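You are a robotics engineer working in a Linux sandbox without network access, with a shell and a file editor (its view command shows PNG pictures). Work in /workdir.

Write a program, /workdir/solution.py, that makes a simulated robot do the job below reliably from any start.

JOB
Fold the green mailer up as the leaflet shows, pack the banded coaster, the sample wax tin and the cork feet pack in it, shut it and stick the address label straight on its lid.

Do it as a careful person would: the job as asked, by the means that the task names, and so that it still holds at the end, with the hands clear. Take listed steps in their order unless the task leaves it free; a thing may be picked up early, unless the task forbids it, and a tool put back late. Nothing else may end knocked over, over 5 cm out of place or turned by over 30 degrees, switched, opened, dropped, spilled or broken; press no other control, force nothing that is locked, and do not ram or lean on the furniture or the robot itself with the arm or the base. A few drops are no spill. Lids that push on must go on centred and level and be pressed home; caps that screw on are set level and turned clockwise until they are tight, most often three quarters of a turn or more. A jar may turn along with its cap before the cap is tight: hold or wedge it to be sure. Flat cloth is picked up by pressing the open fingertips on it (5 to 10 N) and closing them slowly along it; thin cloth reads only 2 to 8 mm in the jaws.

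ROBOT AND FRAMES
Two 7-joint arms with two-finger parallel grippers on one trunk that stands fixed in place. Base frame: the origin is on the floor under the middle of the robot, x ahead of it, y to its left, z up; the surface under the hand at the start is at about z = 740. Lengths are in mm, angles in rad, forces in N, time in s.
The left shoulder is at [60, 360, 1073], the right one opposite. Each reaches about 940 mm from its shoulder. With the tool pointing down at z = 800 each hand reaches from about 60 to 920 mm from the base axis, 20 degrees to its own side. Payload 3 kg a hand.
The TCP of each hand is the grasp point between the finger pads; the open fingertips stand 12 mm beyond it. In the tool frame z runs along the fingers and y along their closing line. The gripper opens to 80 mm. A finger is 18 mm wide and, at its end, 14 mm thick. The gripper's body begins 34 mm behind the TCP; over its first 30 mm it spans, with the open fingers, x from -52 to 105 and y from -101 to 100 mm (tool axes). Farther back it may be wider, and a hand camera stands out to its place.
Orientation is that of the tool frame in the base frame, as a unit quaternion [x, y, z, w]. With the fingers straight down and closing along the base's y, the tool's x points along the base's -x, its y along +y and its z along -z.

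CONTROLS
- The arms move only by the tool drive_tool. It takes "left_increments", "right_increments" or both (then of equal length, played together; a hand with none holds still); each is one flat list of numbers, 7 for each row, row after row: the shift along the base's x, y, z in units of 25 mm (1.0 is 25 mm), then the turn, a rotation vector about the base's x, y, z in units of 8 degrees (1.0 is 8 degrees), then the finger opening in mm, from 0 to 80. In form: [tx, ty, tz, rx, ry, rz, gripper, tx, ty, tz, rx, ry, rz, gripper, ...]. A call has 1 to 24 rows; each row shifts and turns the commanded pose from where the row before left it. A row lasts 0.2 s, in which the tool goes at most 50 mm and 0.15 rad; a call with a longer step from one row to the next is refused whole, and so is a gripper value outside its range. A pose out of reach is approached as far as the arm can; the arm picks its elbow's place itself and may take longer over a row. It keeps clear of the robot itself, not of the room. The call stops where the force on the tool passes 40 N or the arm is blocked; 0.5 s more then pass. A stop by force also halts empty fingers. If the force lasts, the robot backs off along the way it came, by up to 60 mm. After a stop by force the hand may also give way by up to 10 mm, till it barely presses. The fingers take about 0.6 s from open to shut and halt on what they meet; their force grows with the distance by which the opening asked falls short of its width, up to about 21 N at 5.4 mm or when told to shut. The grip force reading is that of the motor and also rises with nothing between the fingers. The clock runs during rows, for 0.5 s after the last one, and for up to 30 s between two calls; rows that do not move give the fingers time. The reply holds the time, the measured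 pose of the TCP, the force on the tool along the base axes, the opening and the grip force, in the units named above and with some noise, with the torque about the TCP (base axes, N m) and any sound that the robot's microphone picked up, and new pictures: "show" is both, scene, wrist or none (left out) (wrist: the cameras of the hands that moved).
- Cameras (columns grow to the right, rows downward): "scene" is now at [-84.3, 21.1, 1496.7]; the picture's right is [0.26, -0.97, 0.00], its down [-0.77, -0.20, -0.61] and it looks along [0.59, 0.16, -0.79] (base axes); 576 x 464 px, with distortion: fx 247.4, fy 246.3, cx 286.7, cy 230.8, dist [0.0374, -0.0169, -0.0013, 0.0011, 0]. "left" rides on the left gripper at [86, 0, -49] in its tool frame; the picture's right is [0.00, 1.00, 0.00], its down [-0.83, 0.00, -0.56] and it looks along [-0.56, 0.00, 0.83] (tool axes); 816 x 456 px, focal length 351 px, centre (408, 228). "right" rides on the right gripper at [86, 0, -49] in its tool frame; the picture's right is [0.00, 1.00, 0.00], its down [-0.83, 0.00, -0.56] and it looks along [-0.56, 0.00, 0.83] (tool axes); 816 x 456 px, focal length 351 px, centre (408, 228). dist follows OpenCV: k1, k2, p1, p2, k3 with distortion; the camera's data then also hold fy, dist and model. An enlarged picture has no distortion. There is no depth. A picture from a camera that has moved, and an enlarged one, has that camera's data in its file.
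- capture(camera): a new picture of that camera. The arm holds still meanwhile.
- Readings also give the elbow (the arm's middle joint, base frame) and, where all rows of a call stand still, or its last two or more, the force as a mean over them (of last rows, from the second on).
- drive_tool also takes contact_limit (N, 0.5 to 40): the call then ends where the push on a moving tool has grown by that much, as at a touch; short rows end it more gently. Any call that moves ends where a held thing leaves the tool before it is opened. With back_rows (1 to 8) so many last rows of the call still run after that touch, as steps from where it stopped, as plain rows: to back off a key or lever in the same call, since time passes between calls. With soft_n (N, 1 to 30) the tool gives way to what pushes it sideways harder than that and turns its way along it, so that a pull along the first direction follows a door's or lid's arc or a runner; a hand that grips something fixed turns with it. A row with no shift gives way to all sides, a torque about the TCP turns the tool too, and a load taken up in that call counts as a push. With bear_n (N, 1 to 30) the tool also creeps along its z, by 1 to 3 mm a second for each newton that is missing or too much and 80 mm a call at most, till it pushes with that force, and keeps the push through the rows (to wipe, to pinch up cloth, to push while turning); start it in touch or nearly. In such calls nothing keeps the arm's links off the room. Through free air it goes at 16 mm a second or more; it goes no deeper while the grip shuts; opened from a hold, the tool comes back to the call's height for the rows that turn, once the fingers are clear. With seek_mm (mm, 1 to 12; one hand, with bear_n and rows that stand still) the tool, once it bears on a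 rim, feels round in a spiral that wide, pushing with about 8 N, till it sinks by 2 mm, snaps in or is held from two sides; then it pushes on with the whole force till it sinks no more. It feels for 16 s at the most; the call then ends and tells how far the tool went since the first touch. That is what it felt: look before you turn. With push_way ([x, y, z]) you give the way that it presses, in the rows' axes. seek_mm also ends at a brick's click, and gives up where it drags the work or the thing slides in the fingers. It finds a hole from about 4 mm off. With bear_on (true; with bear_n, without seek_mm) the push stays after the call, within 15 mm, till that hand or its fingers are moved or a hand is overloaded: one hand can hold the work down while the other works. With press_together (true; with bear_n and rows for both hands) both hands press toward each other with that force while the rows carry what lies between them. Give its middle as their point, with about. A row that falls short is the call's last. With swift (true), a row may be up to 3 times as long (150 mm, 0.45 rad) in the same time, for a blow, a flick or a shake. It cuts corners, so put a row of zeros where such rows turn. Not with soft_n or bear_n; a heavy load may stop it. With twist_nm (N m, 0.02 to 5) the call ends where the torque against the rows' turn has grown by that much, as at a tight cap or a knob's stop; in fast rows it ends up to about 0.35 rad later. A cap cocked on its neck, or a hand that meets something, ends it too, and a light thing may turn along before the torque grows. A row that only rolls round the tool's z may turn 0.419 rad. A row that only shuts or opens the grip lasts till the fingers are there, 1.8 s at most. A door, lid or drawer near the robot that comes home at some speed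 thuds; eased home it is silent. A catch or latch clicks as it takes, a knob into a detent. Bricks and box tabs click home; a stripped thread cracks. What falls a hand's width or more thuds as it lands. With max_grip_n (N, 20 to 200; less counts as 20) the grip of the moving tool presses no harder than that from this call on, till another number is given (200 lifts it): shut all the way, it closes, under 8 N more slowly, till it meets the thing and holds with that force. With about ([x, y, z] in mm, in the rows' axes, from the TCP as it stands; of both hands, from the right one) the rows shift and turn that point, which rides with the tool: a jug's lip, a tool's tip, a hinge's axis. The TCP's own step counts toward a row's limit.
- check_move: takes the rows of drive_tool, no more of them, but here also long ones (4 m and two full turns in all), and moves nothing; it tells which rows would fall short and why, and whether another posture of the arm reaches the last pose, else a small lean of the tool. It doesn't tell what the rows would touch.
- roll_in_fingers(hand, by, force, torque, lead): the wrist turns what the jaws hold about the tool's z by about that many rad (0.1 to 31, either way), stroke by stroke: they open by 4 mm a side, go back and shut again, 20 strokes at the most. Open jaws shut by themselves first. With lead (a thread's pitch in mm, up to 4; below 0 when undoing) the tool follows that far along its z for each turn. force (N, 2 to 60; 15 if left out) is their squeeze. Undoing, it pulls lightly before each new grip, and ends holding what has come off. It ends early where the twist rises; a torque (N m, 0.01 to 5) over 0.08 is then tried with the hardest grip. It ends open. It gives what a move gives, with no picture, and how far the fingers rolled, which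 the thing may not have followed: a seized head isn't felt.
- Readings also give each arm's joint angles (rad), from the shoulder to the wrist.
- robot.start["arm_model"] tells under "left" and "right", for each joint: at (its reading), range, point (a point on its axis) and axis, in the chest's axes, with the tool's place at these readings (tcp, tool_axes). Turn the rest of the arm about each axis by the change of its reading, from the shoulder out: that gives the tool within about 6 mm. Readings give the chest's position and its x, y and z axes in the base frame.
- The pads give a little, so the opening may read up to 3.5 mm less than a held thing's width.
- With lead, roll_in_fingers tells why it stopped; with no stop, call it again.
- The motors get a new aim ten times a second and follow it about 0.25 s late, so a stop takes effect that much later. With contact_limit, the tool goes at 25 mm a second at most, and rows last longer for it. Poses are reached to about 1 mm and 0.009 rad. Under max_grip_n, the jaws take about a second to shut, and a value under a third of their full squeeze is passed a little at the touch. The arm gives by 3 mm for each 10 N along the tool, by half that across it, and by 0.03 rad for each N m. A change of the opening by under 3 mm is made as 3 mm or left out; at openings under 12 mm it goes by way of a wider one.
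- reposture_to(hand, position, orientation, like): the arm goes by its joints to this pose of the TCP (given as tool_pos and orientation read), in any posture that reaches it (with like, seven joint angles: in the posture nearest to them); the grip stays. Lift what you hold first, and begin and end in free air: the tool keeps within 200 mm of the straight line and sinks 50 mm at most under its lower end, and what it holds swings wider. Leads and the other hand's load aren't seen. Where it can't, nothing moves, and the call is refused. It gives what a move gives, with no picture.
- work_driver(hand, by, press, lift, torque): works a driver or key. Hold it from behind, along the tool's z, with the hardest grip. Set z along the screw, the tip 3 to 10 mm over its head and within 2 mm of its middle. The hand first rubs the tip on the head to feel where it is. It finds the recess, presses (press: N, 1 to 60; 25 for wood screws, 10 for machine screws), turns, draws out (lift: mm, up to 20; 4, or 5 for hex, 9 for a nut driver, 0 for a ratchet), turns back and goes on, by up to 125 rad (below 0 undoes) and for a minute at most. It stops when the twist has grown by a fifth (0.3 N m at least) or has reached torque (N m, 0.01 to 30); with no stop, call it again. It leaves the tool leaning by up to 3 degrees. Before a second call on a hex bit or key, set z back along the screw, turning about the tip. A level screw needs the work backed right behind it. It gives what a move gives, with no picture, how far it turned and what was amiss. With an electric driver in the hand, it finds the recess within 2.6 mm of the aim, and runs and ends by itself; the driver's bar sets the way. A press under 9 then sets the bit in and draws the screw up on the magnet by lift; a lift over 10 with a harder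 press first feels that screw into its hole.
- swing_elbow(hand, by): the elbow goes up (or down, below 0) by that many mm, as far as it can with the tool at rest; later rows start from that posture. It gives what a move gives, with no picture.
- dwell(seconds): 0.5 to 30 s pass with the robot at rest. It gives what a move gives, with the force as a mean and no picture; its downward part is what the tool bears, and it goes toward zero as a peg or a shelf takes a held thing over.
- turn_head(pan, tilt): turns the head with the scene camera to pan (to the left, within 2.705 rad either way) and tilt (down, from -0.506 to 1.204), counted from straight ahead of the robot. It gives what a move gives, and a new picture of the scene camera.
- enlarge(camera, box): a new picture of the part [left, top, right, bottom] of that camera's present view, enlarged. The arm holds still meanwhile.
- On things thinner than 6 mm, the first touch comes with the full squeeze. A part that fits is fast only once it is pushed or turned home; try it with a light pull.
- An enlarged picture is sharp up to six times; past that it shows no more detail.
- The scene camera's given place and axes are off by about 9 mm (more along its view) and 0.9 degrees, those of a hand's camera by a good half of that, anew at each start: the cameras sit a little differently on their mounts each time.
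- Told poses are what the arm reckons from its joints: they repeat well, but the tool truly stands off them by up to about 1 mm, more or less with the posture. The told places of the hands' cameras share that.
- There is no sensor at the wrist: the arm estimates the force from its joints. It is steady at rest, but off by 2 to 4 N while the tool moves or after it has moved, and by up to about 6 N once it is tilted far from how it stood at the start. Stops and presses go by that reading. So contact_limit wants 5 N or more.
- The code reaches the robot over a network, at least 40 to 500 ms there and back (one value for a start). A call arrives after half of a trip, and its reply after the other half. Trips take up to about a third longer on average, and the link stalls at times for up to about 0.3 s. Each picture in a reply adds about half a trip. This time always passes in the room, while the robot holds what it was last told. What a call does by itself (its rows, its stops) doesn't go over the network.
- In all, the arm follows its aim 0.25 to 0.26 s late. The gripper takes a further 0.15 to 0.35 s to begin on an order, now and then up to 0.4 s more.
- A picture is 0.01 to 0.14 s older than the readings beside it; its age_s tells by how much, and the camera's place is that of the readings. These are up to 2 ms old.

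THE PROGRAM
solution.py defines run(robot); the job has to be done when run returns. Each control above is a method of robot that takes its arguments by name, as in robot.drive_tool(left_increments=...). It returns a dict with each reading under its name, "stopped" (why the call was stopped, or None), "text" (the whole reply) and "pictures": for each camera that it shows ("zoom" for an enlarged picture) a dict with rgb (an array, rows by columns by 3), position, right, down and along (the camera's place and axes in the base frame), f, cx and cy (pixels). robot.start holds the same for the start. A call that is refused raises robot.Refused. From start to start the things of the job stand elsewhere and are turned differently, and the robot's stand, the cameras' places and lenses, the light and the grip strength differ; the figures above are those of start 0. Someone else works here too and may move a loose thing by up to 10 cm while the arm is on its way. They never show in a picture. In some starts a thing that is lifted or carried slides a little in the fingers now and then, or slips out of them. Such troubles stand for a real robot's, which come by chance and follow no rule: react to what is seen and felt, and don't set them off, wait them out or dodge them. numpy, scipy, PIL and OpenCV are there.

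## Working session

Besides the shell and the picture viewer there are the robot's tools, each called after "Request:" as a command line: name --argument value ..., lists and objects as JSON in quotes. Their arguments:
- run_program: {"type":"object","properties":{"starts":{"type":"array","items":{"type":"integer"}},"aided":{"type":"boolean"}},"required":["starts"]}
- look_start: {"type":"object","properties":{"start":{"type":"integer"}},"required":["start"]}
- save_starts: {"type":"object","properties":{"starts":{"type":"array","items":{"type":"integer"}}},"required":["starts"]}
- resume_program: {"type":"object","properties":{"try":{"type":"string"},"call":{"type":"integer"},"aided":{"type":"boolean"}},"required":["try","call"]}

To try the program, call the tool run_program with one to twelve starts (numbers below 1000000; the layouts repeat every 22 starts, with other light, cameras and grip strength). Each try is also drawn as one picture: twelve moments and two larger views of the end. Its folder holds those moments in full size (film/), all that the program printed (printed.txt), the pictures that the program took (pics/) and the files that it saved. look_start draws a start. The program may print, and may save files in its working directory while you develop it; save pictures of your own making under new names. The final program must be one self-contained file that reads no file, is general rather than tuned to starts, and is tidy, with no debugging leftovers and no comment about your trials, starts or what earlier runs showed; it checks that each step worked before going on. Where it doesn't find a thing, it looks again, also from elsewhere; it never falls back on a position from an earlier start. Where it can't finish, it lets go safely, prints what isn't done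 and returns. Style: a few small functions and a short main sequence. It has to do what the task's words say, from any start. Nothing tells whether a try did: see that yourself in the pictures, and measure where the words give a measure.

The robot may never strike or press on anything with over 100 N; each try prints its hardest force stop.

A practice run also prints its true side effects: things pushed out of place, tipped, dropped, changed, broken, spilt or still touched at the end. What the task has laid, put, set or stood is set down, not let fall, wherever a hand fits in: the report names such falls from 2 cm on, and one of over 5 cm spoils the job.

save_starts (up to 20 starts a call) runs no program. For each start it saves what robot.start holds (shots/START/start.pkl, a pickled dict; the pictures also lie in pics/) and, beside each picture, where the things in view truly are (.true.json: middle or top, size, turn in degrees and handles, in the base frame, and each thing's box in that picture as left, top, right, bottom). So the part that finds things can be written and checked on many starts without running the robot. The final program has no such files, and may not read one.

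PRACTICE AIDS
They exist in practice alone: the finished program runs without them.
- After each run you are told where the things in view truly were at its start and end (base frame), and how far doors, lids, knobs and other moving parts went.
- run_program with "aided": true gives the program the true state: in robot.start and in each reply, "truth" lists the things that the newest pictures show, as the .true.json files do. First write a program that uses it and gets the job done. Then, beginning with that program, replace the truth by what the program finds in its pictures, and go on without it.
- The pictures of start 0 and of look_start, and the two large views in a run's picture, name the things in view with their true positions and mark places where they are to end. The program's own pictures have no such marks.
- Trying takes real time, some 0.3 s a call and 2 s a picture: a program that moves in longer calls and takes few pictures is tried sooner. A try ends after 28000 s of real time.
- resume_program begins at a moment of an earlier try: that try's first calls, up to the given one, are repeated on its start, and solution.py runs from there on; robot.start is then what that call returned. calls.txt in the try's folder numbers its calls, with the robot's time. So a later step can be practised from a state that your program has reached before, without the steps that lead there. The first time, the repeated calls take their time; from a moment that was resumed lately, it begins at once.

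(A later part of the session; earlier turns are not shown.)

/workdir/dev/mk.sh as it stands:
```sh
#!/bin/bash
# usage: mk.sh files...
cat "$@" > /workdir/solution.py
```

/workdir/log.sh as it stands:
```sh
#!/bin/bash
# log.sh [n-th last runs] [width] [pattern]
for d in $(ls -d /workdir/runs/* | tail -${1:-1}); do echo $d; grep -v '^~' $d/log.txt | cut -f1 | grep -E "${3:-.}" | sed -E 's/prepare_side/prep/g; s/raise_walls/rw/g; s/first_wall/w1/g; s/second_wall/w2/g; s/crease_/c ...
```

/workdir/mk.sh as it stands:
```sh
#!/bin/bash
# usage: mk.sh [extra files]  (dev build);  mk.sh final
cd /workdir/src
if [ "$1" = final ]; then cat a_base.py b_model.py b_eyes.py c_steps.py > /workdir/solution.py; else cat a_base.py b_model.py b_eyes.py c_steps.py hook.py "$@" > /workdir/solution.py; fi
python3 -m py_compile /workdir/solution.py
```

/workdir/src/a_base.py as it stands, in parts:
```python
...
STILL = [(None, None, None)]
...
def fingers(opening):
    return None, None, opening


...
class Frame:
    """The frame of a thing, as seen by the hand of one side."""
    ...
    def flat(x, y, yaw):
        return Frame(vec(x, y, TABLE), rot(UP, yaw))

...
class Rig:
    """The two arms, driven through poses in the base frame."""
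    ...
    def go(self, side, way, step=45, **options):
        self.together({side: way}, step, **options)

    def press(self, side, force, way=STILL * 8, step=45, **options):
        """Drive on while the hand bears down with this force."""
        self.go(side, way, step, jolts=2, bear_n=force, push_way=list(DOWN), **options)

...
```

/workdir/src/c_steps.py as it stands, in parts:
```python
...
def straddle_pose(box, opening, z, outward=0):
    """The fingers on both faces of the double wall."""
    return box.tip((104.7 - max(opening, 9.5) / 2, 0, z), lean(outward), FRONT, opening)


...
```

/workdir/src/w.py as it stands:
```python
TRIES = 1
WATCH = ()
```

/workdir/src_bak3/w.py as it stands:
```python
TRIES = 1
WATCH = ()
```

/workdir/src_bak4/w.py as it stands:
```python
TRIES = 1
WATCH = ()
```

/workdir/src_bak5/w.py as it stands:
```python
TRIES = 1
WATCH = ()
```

```bash
cd /workdir; grep -lE '^#[0-9]+ .*lock_wall.*\|' runs/*/log.txt | tr '\n' ' '; echo; for f in $(grep -lE '^#[0-9]+ .*(second_wall/lock_wall).*\|' runs/*/log.txt | tail -2) $(grep -lE '^#[0-9]+ .*(first_wall/lock_wall).*\|' runs/*/log.txt | grep -v 135 | tail -2); do echo $f; grep -E '^#[0-9]+ .*(lock_wall|roll_wall)' $f | cut -f1 | sed -E 's/(first|second)_wall\///; s/[LR][BF]E=[0-9]+ //g' | cut -c1-150 | head -24; done
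```

```text
runs/102_start1/log.txt runs/102_start9/log.txt runs/115_start2/log.txt runs/118_start2/log.txt runs/135_start139/log.txt 
runs/115_start2/log.txt
#30 roll_wall:2 | BW=91 FW=85 LOW=8 RIW=45 ROW=87 RWT=86 | [500, 58, 741] -99.0 0 L [ 0 -1 11] 76.2 R [-2  0  1] 52.4 
#32 roll_wall:3 | BW=91 FW=85 LOW=8 RIW=73 ROW=89 RWT=91 | [501, 58, 742] -99.0 0 L [ 1  0 10] 76.2 R [-6  1 -1] 21.1 
#35 lock_wall:3 | BW=83 FW=83 LOW=8 RIW=110 ROW=90 RWT=70 | [501, 60, 754] -99.0 7 L [0 1 1] 79.9 R [1 1 3] 9.5 
#37 lock_wall:5 | BW=83 FW=83 LOW=8 RIW=109 ROW=90 RWT=71 | [501, 58, 741] -99.0 0 L [0 0 1] 79.9 R [-1  2  3] 9.2 
#39 NOTE lock_wall:6 ['heard: click, click']
#39 lock_wall:6 | BW=88 FW=87 LOW=8 RIW=98 ROW=90 RWT=82 | [501, 59, 741] -99.0 0 L [1 0 2] 79.9 R [ 3  1 28] 9.5 
#41 lock_wall:7 | BW=88 FW=87 LOW=8 RIW=90 ROW=90 RWT=91 | [501, 59, 741] -99.0 0 L [0 0 1] 79.9 R [ 1  0 29] 14.3 
#43 lock_wall:8 | BW=88 FW=87 LOW=8 RIW=90 ROW=90 RWT=90 | [501, 59, 741] -99.0 0 L [ 0 -1  1] 79.9 R [-1  2 -2] 26.5 
#72 roll_wall:2 | BW=88 FW=87 LIW=29 LOW=88 LWT=98 RIW=90 ROW=90 RWT=90 | [496, 58, 741] -99.0 0 L [0 0 4] 52.0 R [0 1 5] 2.4 
#74 roll_wall:3 | BW=88 FW=87 LIW=66 LOW=89 LWT=96 RIW=90 ROW=90 RWT=90 | [496, 57, 741] -100.0 0 L [0 2 5] 21.4 R [1 2 1] 2.4 
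#76 lock_wall:3 | BW=88 FW=87 LIW=109 LOW=90 LWT=71 RIW=90 ROW=90 RWT=90 | [496, 58, 741] -100.0 0 L [ 1 -1 10] 10.9 R [-2  2  2] 2.4 
#78 NOTE lock_wall:5 ['heard: click, click']
#78 lock_wall:5 | BW=89 FW=87 LIW=100 LOW=90 LWT=80 RIW=90 ROW=90 RWT=90 | [496, 57, 742] -100.0 0 L [ 0 -2  5] 9.5 R [-1  1  5] 2.4 
#80 lock_wall:6 | BW=89 FW=87 LIW=91 LOW=90 LWT=89 RIW=90 ROW=90 RWT=90 | [496, 57, 742] -100.0 0 L [-4 -3 28] 9.5 R [1 3 1] 2.4 
#82 lock_wall:7 | BW=89 FW=87 LIW=88 LOW=90 LWT=91 RIW=90 ROW=90 RWT=90 | [496, 57, 741] -100.0 0 L [-3 -3 29] 14.3 R [0 3 1] 2.4 
#84 lock_wall:8 | BW=91 FW=88 LIW=88 LOW=90 LWT=91 RIW=90 ROW=90 RWT=90 | [496, 58, 743] -99.0 1 L [-1 -1  0] 26.5 R [0 0 2] 2.4 
runs/118_start2/log.txt
#31 lock_wall:3 | BW=88 FW=88 LIW=106 LOW=90 LWT=70 RWT=90 | [497, 57, 747] -100.0 3 L [-2  1  9] 11.6 R [ 0  2 -1] 35.7 
#33 lock_wall:6 | BW=87 FW=87 LIW=106 LOW=90 LWT=74 RWT=90 | [496, 57, 742] -100.0 0 L [1 0 4] 9.2 R [-1  2  0] 35.7 
#35 NOTE lock_wall:7 ['heard: click, click']
#35 lock_wall:7 | BW=89 FW=89 LIW=91 LOW=90 LWT=89 RWT=89 | [496, 56, 742] -99.0 0 L [-2 -5 28] 9.5 R [-1  2  0] 35.7 
#37 lock_wall:8 | BW=89 FW=89 LIW=89 LOW=90 LWT=91 RWT=89 | [496, 56, 741] -99.0 0 L [ 0 -5 29] 14.3 R [-1  2  0] 35.7 
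#39 lock_wall:10 | BW=89 FW=89 LIW=89 LOW=90 LWT=90 RWT=89 | [496, 56, 742] -99.0 0 L [-1 -1  7] 14.3 R [0 1 0] 35.7 
runs/102_start9/log.txt
#165 roll_wall:2 | BW=92 FW=84 ROW=15 | [422, 41, 742] -80.0 0 L [ 2 -2  4] 75.3 R [0 0 1] 52.1 
#167 roll_wall:3 | BW=91 FW=74 ROW=16 | [427, 42, 741] -82.0 0 L [ 0 -1  1] 75.1 R [0 1 0] 20.2 
#170 lock_wall:3 | BW=73 FW=68 ROW=16 | [428, 43, 741] -82.0 0 L [ 0 -1  1] 79.9 R [1 0 1] 7.0 
#172 lock_wall:5 | BW=73 FW=68 ROW=16 | [428, 43, 741] -82.0 0 L [ 1 -2  0] 79.9 R [1 2 1] 7.0 
#174 lock_wall:6 | BW=76 FW=68 ROW=14 | [428, 43, 742] -82.0 0 L [ 2 -2  0] 79.9 R [ 3 -4 29] 7.0 
#176 lock_wall:7 | BW=76 FW=67 ROW=12 | [427, 43, 742] -82.0 0 L [ 2 -2  0] 79.9 R [ 3 -5 28] 13.8 
#178 lock_wall:8 | BW=74 FW=66 ROW=15 | [427, 43, 741] -81.0 0 L [ 2 -2  0] 79.9 R [0 2 0] 25.9 
runs/115_start2/log.txt
#30 roll_wall:2 | BW=91 FW=85 LOW=8 RIW=45 ROW=87 RWT=86 | [500, 58, 741] -99.0 0 L [ 0 -1 11] 76.2 R [-2  0  1] 52.4 
#32 roll_wall:3 | BW=91 FW=85 LOW=8 RIW=73 ROW=89 RWT=91 | [501, 58, 742] -99.0 0 L [ 1  0 10] 76.2 R [-6  1 -1] 21.1 
#35 lock_wall:3 | BW=83 FW=83 LOW=8 RIW=110 ROW=90 RWT=70 | [501, 60, 754] -99.0 7 L [0 1 1] 79.9 R [1 1 3] 9.5 
#37 lock_wall:5 | BW=83 FW=83 LOW=8 RIW=109 ROW=90 RWT=71 | [501, 58, 741] -99.0 0 L [0 0 1] 79.9 R [-1  2  3] 9.2 
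#39 NOTE lock_wall:6 ['heard: click, click']
#39 lock_wall:6 | BW=88 FW=87 LOW=8 RIW=98 ROW=90 RWT=82 | [501, 59, 741] -99.0 0 L [1 0 2] 79.9 R [ 3  1 28] 9.5 
#41 lock_wall:7 | BW=88 FW=87 LOW=8 RIW=90 ROW=90 RWT=91 | [501, 59, 741] -99.0 0 L [0 0 1] 79.9 R [ 1  0 29] 14.3 
#43 lock_wall:8 | BW=88 FW=87 LOW=8 RIW=90 ROW=90 RWT=90 | [501, 59, 741] -99.0 0 L [ 0 -1  1] 79.9 R [-1  2 -2] 26.5 
#72 roll_wall:2 | BW=88 FW=87 LIW=29 LOW=88 LWT=98 RIW=90 ROW=90 RWT=90 | [496, 58, 741] -99.0 0 L [0 0 4] 52.0 R [0 1 5] 2.4 
#74 roll_wall:3 | BW=88 FW=87 LIW=66 LOW=89 LWT=96 RIW=90 ROW=90 RWT=90 | [496, 57, 741] -100.0 0 L [0 2 5] 21.4 R [1 2 1] 2.4 
#76 lock_wall:3 | BW=88 FW=87 LIW=109 LOW=90 LWT=71 RIW=90 ROW=90 RWT=90 | [496, 58, 741] -100.0 0 L [ 1 -1 10] 10.9 R [-2  2  2] 2.4 
#78 NOTE lock_wall:5 ['heard: click, click']
#78 lock_wall:5 | BW=89 FW=87 LIW=100 LOW=90 LWT=80 RIW=90 ROW=90 RWT=90 | [496, 57, 742] -100.0 0 L [ 0 -2  5] 9.5 R [-1  1  5] 2.4 
#80 lock_wall:6 | BW=89 FW=87 LIW=91 LOW=90 LWT=89 RIW=90 ROW=90 RWT=90 | [496, 57, 742] -100.0 0 L [-4 -3 28] 9.5 R [1 3 1] 2.4 
#82 lock_wall:7 | BW=89 FW=87 LIW=88 LOW=90 LWT=91 RIW=90 ROW=90 RWT=90 | [496, 57, 741] -100.0 0 L [-3 -3 29] 14.3 R [0 3 1] 2.4 
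#84 lock_wall:8 | BW=91 FW=88 LIW=88 LOW=90 LWT=91 RIW=90 ROW=90 RWT=90 | [496, 58, 743] -99.0 1 L [-1 -1  0] 26.5 R [0 0 2] 2.4 
```

```bash
cd /workdir; cat > src/t.py <<'EOF'
WATCH = ('roll_wall', 'lock2')
def lock2(rig, box):
    side = box.side
    rig.go(side, [straddle_pose(box, 20, 29)], 5)
    for opening in (10, 10.7, 9.4, 11.4):
        rig.press(side, 15, [fingers(20)] + STILL * 6)
        rig.press(side, 15, [straddle_pose(box, 14, 29)] + STILL * 3, 2)
        rig.press(side, 15, [straddle_pose(box, opening, 29)] + STILL * 6, 2)
        rig.press(side, 29)
        if rig.clicks >= 2: break
    rig.press(side, 29, [fingers(14)] + STILL * 6)
def main(robot):
    rig = Rig(robot); box = DEV.box = Frame.flat(479.71, -53.48, -88.76)
    lock2(rig, box)
EOF
./mk.sh w.py t.py
```

```text
(no output)
```

Request:
resume_program --try "136_start159" --call 247 --aided true

```text
start 159: the program ran to its end; ended at 476 s after 44 calls; force stops 0; side effects: pk box right roll is still touched; picture: runs/138_start159/film.png
truly, at the start (base frame, mm): green mailer middle [527.0, -107.0, 741.0], turned -69.0 degrees; banded coaster middle [553.0, 321.0, 791.0], turned -90.0 degrees; green mailer inside top [531.0, -106.0, 743.0], turned -69.0 degrees; sample wax tin middle [553.0, 146.0, 748.0], turned 117.0 degrees; cork feet pack middle [635.0, 195.0, 748.0], turned -90.0 degrees; address label middle [499.0, -471.0, 815.0], turned -102.0 degrees; green mailer right wall top middle [591.0, -269.0, 741.0], turned to 0.0 degrees (shut 90.0, open 0.0); green mailer right inner wall middle [604.0, -303.0, 741.0], turned to 0.0 degrees (shut 90.0, open 0.0); green mailer right outer wall middle [578.0, -235.0, 741.0], turned to 0.0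 degrees (shut 90.0, open 0.0); green mailer right front ear middle [485.0, -262.0, 741.0], turned to -0.0 degrees (shut 90.0, open 0.0); green mailer right back ear middle [664.0, -192.0, 741.0], turned to 0.0 degrees (shut 90.0, open 0.0); label feeder middle [525.0, -476.0, 777.0], turned -102.0 degrees; mailer leaflet middle [782.0, -448.0, 873.0], turned -90.0 degrees; coaster stand middle [553.0, 321.0, 748.0], turned -91.0 degrees; green mailer front wall middle [437.0, -143.0, 741.0], turned to 0.0 degrees (shut 90.0, open 0.0); green mailer right lid wing middle [751.0, -145.0, 741.0], turned to 0.0 degrees (shut 90.0, open 0.0)
truly, at the end (base frame, mm): green mailer middle [485.0, -53.0, 741.0], turned -89.0 degrees; banded coaster middle [553.0, 321.0, 791.0], turned -90.0 degrees; green mailer inside top [489.0, -52.0, 743.0], turned -89.0 degrees; sample wax tin middle [567.0, 143.0, 748.0], turned 113.0 degrees; address label middle [499.0, -471.0, 815.0], turned -102.0 degrees; green mailer right inner wall middle [487.0, -149.0, 778.0], turned to 109.7 degrees (shut 90.0, open 0.0); green mailer right outer wall middle [488.0, -156.0, 775.0], turned to 90.4 degrees (shut 90.0, open 0.0); green mailer right wall top middle [488.0, -152.0, 810.0], turned to 69.1 degrees (shut 90.0, open 0.0); green mailer right front ear middle [449.0, -153.0, 777.0], turned to 90.4 degrees (shut 90.0, open 0.0); green mailer left front ear middle [443.0, 49.0, 777.0], turned to 85.0 degrees (shut 90.0, open 0.0); green mailer front wall middle [417.0, -54.0, 775.0], turned to 83.4 degrees (shut 90.0, open 0.0); green mailer back wall middle [553.0, -51.0, 775.0], turned to 83.4 degrees (shut 90.0, open 0.0); green mailer left back ear middle [522.0, 50.0, 777.0],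 turned to 87.1 degrees (shut 90.0, open 0.0); green mailer left outer wall middle [481.0, 84.0, 746.0], turned to 7.1 degrees (shut 90.0, open 0.0); green mailer left lid wing middle [563.0, 67.0, 871.0], turned to -1.0 degrees (shut 90.0, open 0.0); green mailer left wall top middle [481.0, 121.0, 750.0], turned to 0.1 degrees (shut 90.0, open 0.0)
truly, parts that move: green mailer right wall top turns from 90 (shut) to 0 (open) degrees: 0 at the start, 0 to 69.4 on the way, 69.1 at the end; green mailer right inner wall turns from 90 (shut) to 0 (open) degrees: 0 at the start, 0 to 130.7 on the way, 109.7 at the end; green mailer right outer wall turns from 90 (shut) to 0 (open) degrees: 0 at the start, 0 to 90.4 on the way, 90.4 at the end; green mailer right front ear turns from 90 (shut) to 0 (open) degrees: -0 at the start, -0 to 90.6 on the way, 90.4 at the end; green mailer right back ear turns from 90 (shut) to 0 (open) degrees: 0 at the start, 0 to 90.1 on the way, 89.9 at the end; green mailer front wall turns from 90 (shut) to 0 (open) degrees: 0 at the start, 0 to 86.1 on the way, 83.4 at the end; green mailer right lid wing turns from 90 (shut) to 0 (open) degrees: 0 at the start, -1.4 to 0 on the way, -1.4 at the end; green mailer left front ear turns from 90 (shut) to 0 (open) degrees: 85.2 at the start, 85 to 85.2 on the way, 85 at the end
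```

```bash
cd /workdir; ./log.sh 1 190 | sed -E 's/[LR][BF]E=[0-9]+ //g'
```

```text
/workdir/runs/138_start159
#1 lock2:2 | BW=83 FW=83 LOW=8 RIW=125 ROW=90 RWT=39 | [484, -54, 741] -88.0 0 L [ 1 -1 -2] 80.1 R [ 1 -1  2] 20.2 
#3 lock2:4 | BW=83 FW=83 LOW=8 RIW=125 ROW=90 RWT=39 | [484, -54, 741] -88.0 0 L [ 1 -1 -2] 80.1 R [ 4 -3 14] 20.5 
#5 NOTE lock2:5 ['stopped in row 5 (right hand): the held thing left the tool; the commanded pose is now the measured one']
#5 lock2:5 | BW=84 FW=83 LOW=8 RIW=123 ROW=90 RWT=50 | [485, -53, 742] -89.0 0 L [ 1 -1 -2] 80.1 R [2 0 0] 14.1 
#7 lock2:5 | BW=84 FW=83 LOW=8 RIW=122 ROW=90 RWT=51 | [485, -53, 743] -88.0 1 L [ 1 -1 -2] 80.1 R [ 0  0 10] 13.9 
#9 NOTE lock2:6 ['stopped in row 6 (right hand): the held thing left the tool; the commanded pose is now the measured one']
#9 lock2:6 | BW=83 FW=83 LOW=7 RIW=121 ROW=90 RWT=53 | [484, -55, 742] -88.0 0 L [ 0 -2 -1] 80.1 R [ 2 -1  4] 13.4 
#11 NOTE lock2:6 ['stopped in row 2 (right hand): the held thing left the tool; the commanded pose is now the measured one']
#11 lock2:6 | BW=83 FW=83 LOW=7 RIW=121 ROW=90 RWT=57 | [485, -54, 741] -88.0 0 L [ 1 -2 -1] 80.1 R [2 0 2] 9.9 
#13 lock2:6 | BW=83 FW=83 LOW=7 RIW=120 ROW=90 RWT=59 | [485, -54, 741] -88.0 0 L [ 0 -2 -1] 80.1 R [ 4  0 12] 9.9 
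#15 lock2:7 | BW=83 FW=83 LOW=7 RIW=114 ROW=90 RWT=64 | [485, -54, 741] -88.0 0 L [ 0 -2 -1] 80.1 R [ 7 -2 28] 10.1 
#17 lock2:4 | BW=83 FW=83 LOW=7 RIW=104 ROW=90 RWT=67 | [485, -54, 741] -88.0 0 L [ 0 -2 -1] 80.1 R [ 3  0 16] 20.0 
#19 lock2:5 | BW=83 FW=83 LOW=7 RIW=106 ROW=90 RWT=69 | [485, -54, 741] -88.0 0 L [ 0 -2 -1] 80.1 R [ 7 -1 15] 14.3 
#21 NOTE lock2:6 ['stopped in row 6 (right hand): the held thing left the tool; the commanded pose is now the measured one']
#21 lock2:6 | BW=83 FW=83 LOW=7 RIW=114 ROW=90 RWT=66 | [485, -53, 741] -89.0 0 L [ 1 -2 -2] 80.1 R [3 0 2] 9.2 
#23 lock2:6 | BW=83 FW=83 LOW=7 RIW=112 ROW=90 RWT=67 | [485, -53, 741] -89.0 0 L [ 0 -2 -2] 80.1 R [ 2  1 13] 10.6 
#25 lock2:7 | BW=83 FW=83 LOW=7 RIW=110 ROW=90 RWT=69 | [485, -53, 741] -89.0 0 L [ 1 -2 -2] 80.1 R [ 7 -3 31] 10.6 
#27 lock2:4 | BW=83 FW=83 LOW=7 RIW=109 ROW=90 RWT=69 | [485, -53, 741] -89.0 0 L [ 0 -2 -2] 80.1 R [ 4 -2 18] 19.6 
#29 lock2:5 | BW=83 FW=83 LOW=7 RIW=110 ROW=90 RWT=69 | [485, -53, 741] -89.0 0 L [ 1 -1 -2] 80.1 R [ 5 -1 14] 13.4 
#31 lock2:6 | BW=83 FW=83 LOW=7 RIW=110 ROW=90 RWT=69 | [485, -53, 742] -89.0 0 L [ 0 -2 -2] 80.1 R [ 0  0 16] 9.9 
#33 lock2:7 | BW=83 FW=83 LOW=7 RIW=110 ROW=90 RWT=69 | [485, -53, 741] -89.0 0 L [ 1 -2 -2] 80.1 R [ 3 -2 29] 9.9 
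#35 lock2:4 | BW=83 FW=83 LOW=7 RIW=110 ROW=90 RWT=69 | [485, -53, 741] -89.0 0 L [ 1 -2 -2] 80.1 R [ 1  0 13] 20.0 
#37 lock2:5 | BW=83 FW=83 LOW=7 RIW=110 ROW=90 RWT=69 | [485, -53, 741] -89.0 0 L [ 1 -1 -2] 80.1 R [ 6 -2 18] 14.1 
#39 lock2:6 | BW=83 FW=83 LOW=7 RIW=110 ROW=90 RWT=69 | [485, -53, 741] -89.0 0 L [ 1 -2 -2] 80.1 R [ 1  1 11] 11.0 
#41 lock2:7 | BW=83 FW=83 LOW=7 RIW=110 ROW=90 RWT=69 | [485, -53, 741] -89.0 0 L [ 1 -2 -2] 80.1 R [ 5 -4 29] 11.0 
#43 lock2:9 | BW=83 FW=83 LOW=7 RIW=110 ROW=90 RWT=69 | [485, -53, 741] -89.0 0 L [ 1 -2 -2] 80.1 R [ 2 -1 28] 14.1 
END t=476 calls=44
```

```bash
cd /workdir/src; ls; wc -l a_base.py b_model.py b_eyes.py c_steps.py; cat mk.sh; cat a_base.py
```

```text
a_base.py
b_eyes.py
b_model.py
c_steps.py
full.py
hook.py
mock_eyes.py
r.py
t.py
truth_eyes.py
w.py
  345 a_base.py
  310 b_model.py
  189 b_eyes.py
  775 c_steps.py
 1619 total
"""Fold the green mailer, pack it, shut it and stick the label on.

Lengths are in mm and angles in degrees. The mailer's frame has its origin under the middle of
the base, u to the robot's right, v toward the lid and z up. Most steps are written for the
right hand and are mirrored in u for the left one. A pose is (TCP, tool axes, finger opening).
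"""
import re
from collections import namedtuple
from contextlib import suppress
from functools import lru_cache
from itertools import product

import cv2
import numpy as np
from scipy.spatial.transform import Rotation

LEFT, RIGHT = -1, 1
HAND = {LEFT: 'left', RIGHT: 'right'}
TABLE = 740.0
CLEAR = 1080.0
UP, DOWN, OUT, FRONT = (0, 0, 1), (0, 0, -1), (1, 0, 0), (0, -1, 0)
STILL = [(None, None, None)]


class Snag(Exception):
    """A step did not go as it should."""


# ---------------------------------------------------------------- geometry

def vec(*parts):
    return np.array(parts, float)


def unit(v):
    return np.asarray(v, float) / np.linalg.norm(v)


def sin(angle):
    return np.sin(np.radians(angle))


def cos(angle):
    return np.cos(np.radians(angle))


def rot(axis, angle):
    return Rotation.from_rotvec(unit(axis) * np.radians(angle)).as_matrix()


def axes(z, x):
    """Tool axes with the fingers along z and the camera on the side of x."""
    z = unit(z)
    x = unit(x - z * np.dot(x, z))
    return np.column_stack([x, np.cross(z, x), z])


def along(dip):
    """The direction toward the lid that dips by this angle."""
    return vec(0, cos(dip), -sin(dip))


def lean(angle):
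    """The direction of a tool that leans outward from the vertical."""
    return vec(-sin(angle), 0, -cos(angle))


def fingers(opening):
    return None, None, opening


def raised(pose, height, opening=None):
    return pose[0] + vec(0, 0, height), pose[1], pose[2] if opening is None else opening


def between(start, end, step, turn):
    """Poses after start up to end, at most a step and a turn (rad) apart."""
    shift = end[0] - start[0]
    spin = Rotation.from_matrix(end[1] @ start[1].T).as_rotvec()
    count = max(1, int(np.ceil(max(np.linalg.norm(shift) / step, np.linalg.norm(spin) / turn))))
    return [(start[0] + shift * k / count, Rotation.from_rotvec(spin * k / count).as_matrix() @ start[1])
            for k in range(1, count + 1)]


class Frame:
    """The frame of a thing, as seen by the hand of one side."""

    def __init__(self, origin, turn, side=RIGHT):
        self.origin, self.turn, self.side = origin, turn, side
        self.axes = turn @ np.diag([side, 1, 1])
        self.yaw = np.degrees(np.arctan2(turn[1, 0], turn[0, 0]))

    @staticmethod
    def flat(x, y, yaw):
        return Frame(vec(x, y, TABLE), rot(UP, yaw))

    def moved(self, shift, turn=0):
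        return Frame(self.at(shift), self.turn @ rot(UP, turn), self.side)

    def on(self, side):
        return Frame(self.origin, self.turn, side)

    def tipped(self, angle, pivot):
        """With this side raised, turned about the line u = pivot on the table."""
        spin, point = rot(-self.side * self.turn[:, 1], angle), self.at((pivot, 0, 0))
        return Frame(point + spin @ (self.origin - point), spin @ self.turn, self.side)

    def at(self, point):
        return self.origin + np.asarray(point, float) @ self.axes.T

    def local(self, point):
        return (point - self.origin) @ self.axes

    def pose(self, point, z, x, opening=None):
        return self.at(point), axes(self.axes @ z, self.axes @ x), opening

    def tip(self, point, z, x, opening=None):
        """The pose that puts the middle between the fingertips at the point."""
        return self.pose(point - 12 * unit(z), z, x, opening)


# ---------------------------------------------------------------- the robot

class Arm:
    """Kinematics of one arm, to choose the posture in which a step begins."""

    def __init__(self, start, side):
        model, chest = start['arm_model'][HAND[side]], vec(*start['chest position'])
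        turn = np.array(start['chest axes']).T
        self.side, self.zero = side, vec(*model['at'])
        self.points = np.array(model['point']) @ turn.T + chest
        self.axes = np.array([unit(turn @ axis) for axis in model['axis']])
        self.low, self.high = (np.array(model['range']) + (0.08, -0.08)).T
        self.tcp = turn @ model['tcp'] + chest
        self.tool = Rotation.from_matrix(turn @ np.array(model['tool_axes']).T).as_matrix()

    def forward(self, joints):
        turn, shift, points, directions = np.eye(3), np.zeros(3), [], []
        spins = Rotation.from_rotvec(self.axes * (joints - self.zero)[:, None]).as_matrix()
        for point, axis, spin in zip(self.points, self.axes, spins):
            points.append(turn @ point + shift)
            directions.append(turn @ axis)
            shift, turn = shift + turn @ (point - spin @ point), turn @ spin
        return np.array(points), np.array(directions), turn @ self.tcp + shift, turn @ self.tool

    @staticmethod
    def rates(points, directions, tcp):
        return np.vstack([np.cross(directions, tcp - points).T / 300, directions.T])

    def swivel(self, points):
        """How far the elbow is swung outward, and the axis of that swing."""
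        axis, elbow = unit(points[5] - points[1]), points[3] - points[1]
        out = unit(np.cross(axis, UP))
        return np.degrees(np.arctan2(self.side * elbow @ out, elbow @ np.cross(out, axis))), axis

    def solve(self, pose, joints, swivel=None, rounds=60):
        """Joints near the given ones for the pose, and by how much they miss it."""
        for _ in range(rounds):
            points, directions, tcp, tool = self.forward(joints)
            error = np.r_[(pose[0] - tcp) / 300, Rotation.from_matrix(pose[1] @ tool.T).as_rotvec()]
            rates = self.rates(points, directions, tcp)
            if swivel is not None:
                now, axis = self.swivel(points)
                error = np.r_[error, 0.1 * np.radians(swivel - now)]
                rates = np.vstack([rates, 0.1 * self.side * np.r_[directions[:3] @ axis, 0, 0, 0, 0]])
            step = rates.T @ np.linalg.solve(rates @ rates.T + 1e-4 * np.eye(len(error)), error)
            joints = np.clip(joints + step / max(1, abs(step).max() / 0.3), self.low, self.high)
            if abs(step).max() < 1e-3:
                break
        return joints, 300 * np.linalg.norm(error)

    def strain(self, joints, poses):
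        """How near the arm comes to its limits on the way through the poses."""
        worst = 0
        for pose in poses[:1] + [p for a, b in zip(poses, poses[1:]) for p in between(a, b, 60, 0.3)]:
            joints, miss = self.solve(pose, joints, rounds=8)
            margin = min((joints - self.low).min(), (self.high - joints).min())
            points, directions, tcp, _ = self.forward(joints)
            swing = abs(self.swivel(points)[0] - 56)
            ease = np.linalg.svd(self.rates(points, directions, tcp), compute_uv=False)[-1]
            cramp = max(0, 305 - np.linalg.norm(points[5] - points[1]))
            worst = max(worst, miss + 80 * max(0, 0.17 - margin) + 40 * max(0, 0.27 - ease) + 0.15 * cramp
                        + 0.05 * swing + 0.2 * max(0, swing - 28))
        return worst

    def postures(self, poses, now):
        """(cost, joints) for the first pose, best first."""
        found = []
        for roll in (-2.4, 0.6):
            joints = vec(-0.9, 0.9, 1.7, 2.2, -0.95, 1.3, roll)
            for swivel in (50, 35, 20, 65, 80, 95):
                joints, miss = self.solve(poses[0], joints, swivel)
                twin = joints * (1, -1, 1, 1, 1, 1, 1) - np.pi * np.sign(joints) * (1, 0, 1, 0, 0, 0, 0)
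                for option in (joints, twin):
                    if miss < 3 and (self.low <= option).all() and (option <= self.high).all() \
                            and (option[1] > 0 or now[1] < -0.3):
                        found.append((self.strain(option, poses) + abs(option - now)[:3].max(), option))
        return sorted(found, key=lambda item: item[0])


class Rig:
    """The two arms, driven through poses in the base frame."""

    def __init__(self, robot):
        self.robot, self.state = robot, robot.start
        self.arms = {side: Arm(robot.start, side) for side in HAND}
        self.aim = {side: self.pose(side) for side in HAND}
        self.opening = {side: min(80.0, self.width(side)) for side in HAND}
        self.holding = {side: False for side in HAND}
        self.clicks, self.source, self.lifted = 0, None, set()

    def pose(self, side):
        return (vec(*self.state[HAND[side] + '_tool_pos']),
                Rotation.from_quat(self.state[HAND[side] + '_orientation']).as_matrix())

    def width(self, side):
        return self.state[HAND[side] + '_grip_width']

    def force(self, side):
        return np.linalg.norm(self.state[HAND[side] + '_contact_force'])

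    def joints(self, side):
        return vec(*self.state[HAND[side] + '_joint angles'])

    def postures(self, side, poses):
        return self.arms[side].postures(poses, self.joints(side))

    def cost(self, side, poses):
        found = self.postures(side, poses)
        return found[0][0] if found else np.inf

    def plan(self, side, way, step, turn):
        """The way cut into poses that are one row apart."""
        poses = [(*self.aim[side], self.opening[side])]
        for pose in way:
            goal = [old if new is None else new for old, new in zip(poses[-1], pose)]
            poses += [(*part, goal[2]) for part in between(poses[-1], goal, step, turn)]
        return poses[1:]

    def rows(self, side, poses):
        rows = []
        for position, tool, opening in poses:
            spin = Rotation.from_matrix(tool @ self.aim[side][1].T).as_rotvec(degrees=True)
            rows += [*(position - self.aim[side][0]) / 25, *spin / 8, opening]
            self.aim[side], self.opening[side] = (position, tool), opening
            self.holding[side] &= opening == 0
            if side == LEFT and opening:
                self.source = None
        return [float(number) for number in rows]

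    def drive(self, rows, jolts=0, **options):
        """One call; the rest of its rows still run after so many stops by force."""
        self.state = self.robot.drive_tool(**rows, **options)
        self.clicks += str(self.state.get('heard')).count('click')
        jolt = re.search(r'row (\d+) .* the force on the tool', self.state['stopped'] or '')
        if jolt and jolts:
            self.drive({name: part[7 * (int(jolt[1]) - 1):] for name, part in rows.items()}, jolts - 1, **options)

    def together(self, ways, step=45, turn=0.14, **options):
        """Drive each hand through its poses; None in a pose leaves that part as it is."""
        plans = {side: self.plan(side, way, step, turn) for side, way in ways.items()}
        count = max(map(len, plans.values()))
        plans = {side: poses + poses[-1:] * (count - len(poses)) for side, poses in plans.items()}
        for first in range(0, count, 24):
            self.drive({HAND[side] + '_increments': self.rows(side, poses[first:first + 24])
                        for side, poses in plans.items()}, **options)
            if self.state['stopped']:
                self.aim.update({side: self.pose(side) for side in plans})
                freed = re.search(r'row (\d+) \((\w+) hand\): the held thing left', self.state['stopped'])
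                if not freed or self.holding[LEFT if freed[2] == 'left' else RIGHT]:
                    raise Snag('a move was stopped: %s' % self.state['stopped'])
                rest = {side: poses[first + int(freed[1]) - 1:] for side, poses in plans.items()}
                return self.together(rest, step, turn, **options)
        for side in plans:
            miss = np.linalg.norm(self.pose(side)[0] - self.aim[side][0])
            if miss > 16 or (miss > 3 and self.force(side) < 6):
                self.aim[side] = self.pose(side)

    def go(self, side, way, step=45, **options):
        self.together({side: way}, step, **options)

    def press(self, side, force, way=STILL * 8, step=45, **options):
        """Drive on while the hand bears down with this force."""
        self.go(side, way, step, jolts=2, bear_n=force, push_way=list(DOWN), **options)

    def feel(self, side, way):
        """Drive slowly, and only until the hand touches something."""
        with suppress(Snag):
            self.go(side, way, 5, contact_limit=8)

    def wait(self, seconds):
        self.state = self.robot.dwell(seconds=seconds)

    def above(self, side, pose, height):
        """The pose brought up to this height, and nearer to the shoulder if that is out of reach."""
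        position = vec(*pose[0][:2], max(height, pose[0][2]))
        wrist = position - 210 * pose[1][:, 2] - self.arms[side].points[1]
        excess = max(0, np.linalg.norm(wrist) - 765)
        return position - 1.1 * excess * unit(wrist * (1, 1, 0)), pose[1], None

    def rise(self, side, height=CLEAR):
        if self.pose(side)[0][2] < height - 5:
            self.aim[side] = self.pose(side)
            self.go(side, [self.above(side, self.aim[side], height)])

    def reposture(self, side, poses):
        """Go by the joints to the first pose, in the posture that best suits the rest."""
        position, tool = poses[0][:2]
        for _, joints in self.postures(side, poses)[:5]:
            try:
                self.state = self.robot.reposture_to(
                    hand=HAND[side], position=position.tolist(), like=joints.tolist(),
                    orientation=Rotation.from_matrix(tool).as_quat().tolist())
            except self.robot.Refused:
                continue
            self.aim[side] = self.pose(side) if self.state['stopped'] else (position, tool)
            if self.state['stopped']:
                raise Snag('a move was stopped: %s' % self.state['stopped'])
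            return True
        return False

    def fly(self, side, poses):
        """The same; where the robot finds no way, roll the wrist and go straight there first."""
        if self.reposture(side, poses):
            return
        if not self.postures(side, poses):
            raise Snag('the %s arm cannot reach its place' % HAND[side])
        arm, joints = self.arms[side], self.joints(side)
        roll = (self.postures(side, poses)[0][1] - joints) * (0, 0, 0, 0, 0, 0, 1)
        self.go(side, [(None, arm.forward(joints + share * roll)[3], None) for share in (0.5, 1)]
                + [(*poses[0][:2], None)], 30)
        self.reposture(side, poses)

    def enter(self, side, poses, height=CLEAR):
        """Come down from above to the first pose, ready for the rest."""
        self.rise(side, height)
        self.fly(side, [self.above(side, poses[0], height)] + poses)
        self.go(side, poses[:1])

    def park(self, side):
        """Out of the scene camera's view and of the other arm's way."""
        self.rise(side)
        self.fly(side, [(vec(330, -560 * side, 1120), axes(DOWN, vec(-1, -0.3 * side, 0)))])

cat: mk.sh: No such file or directory
```

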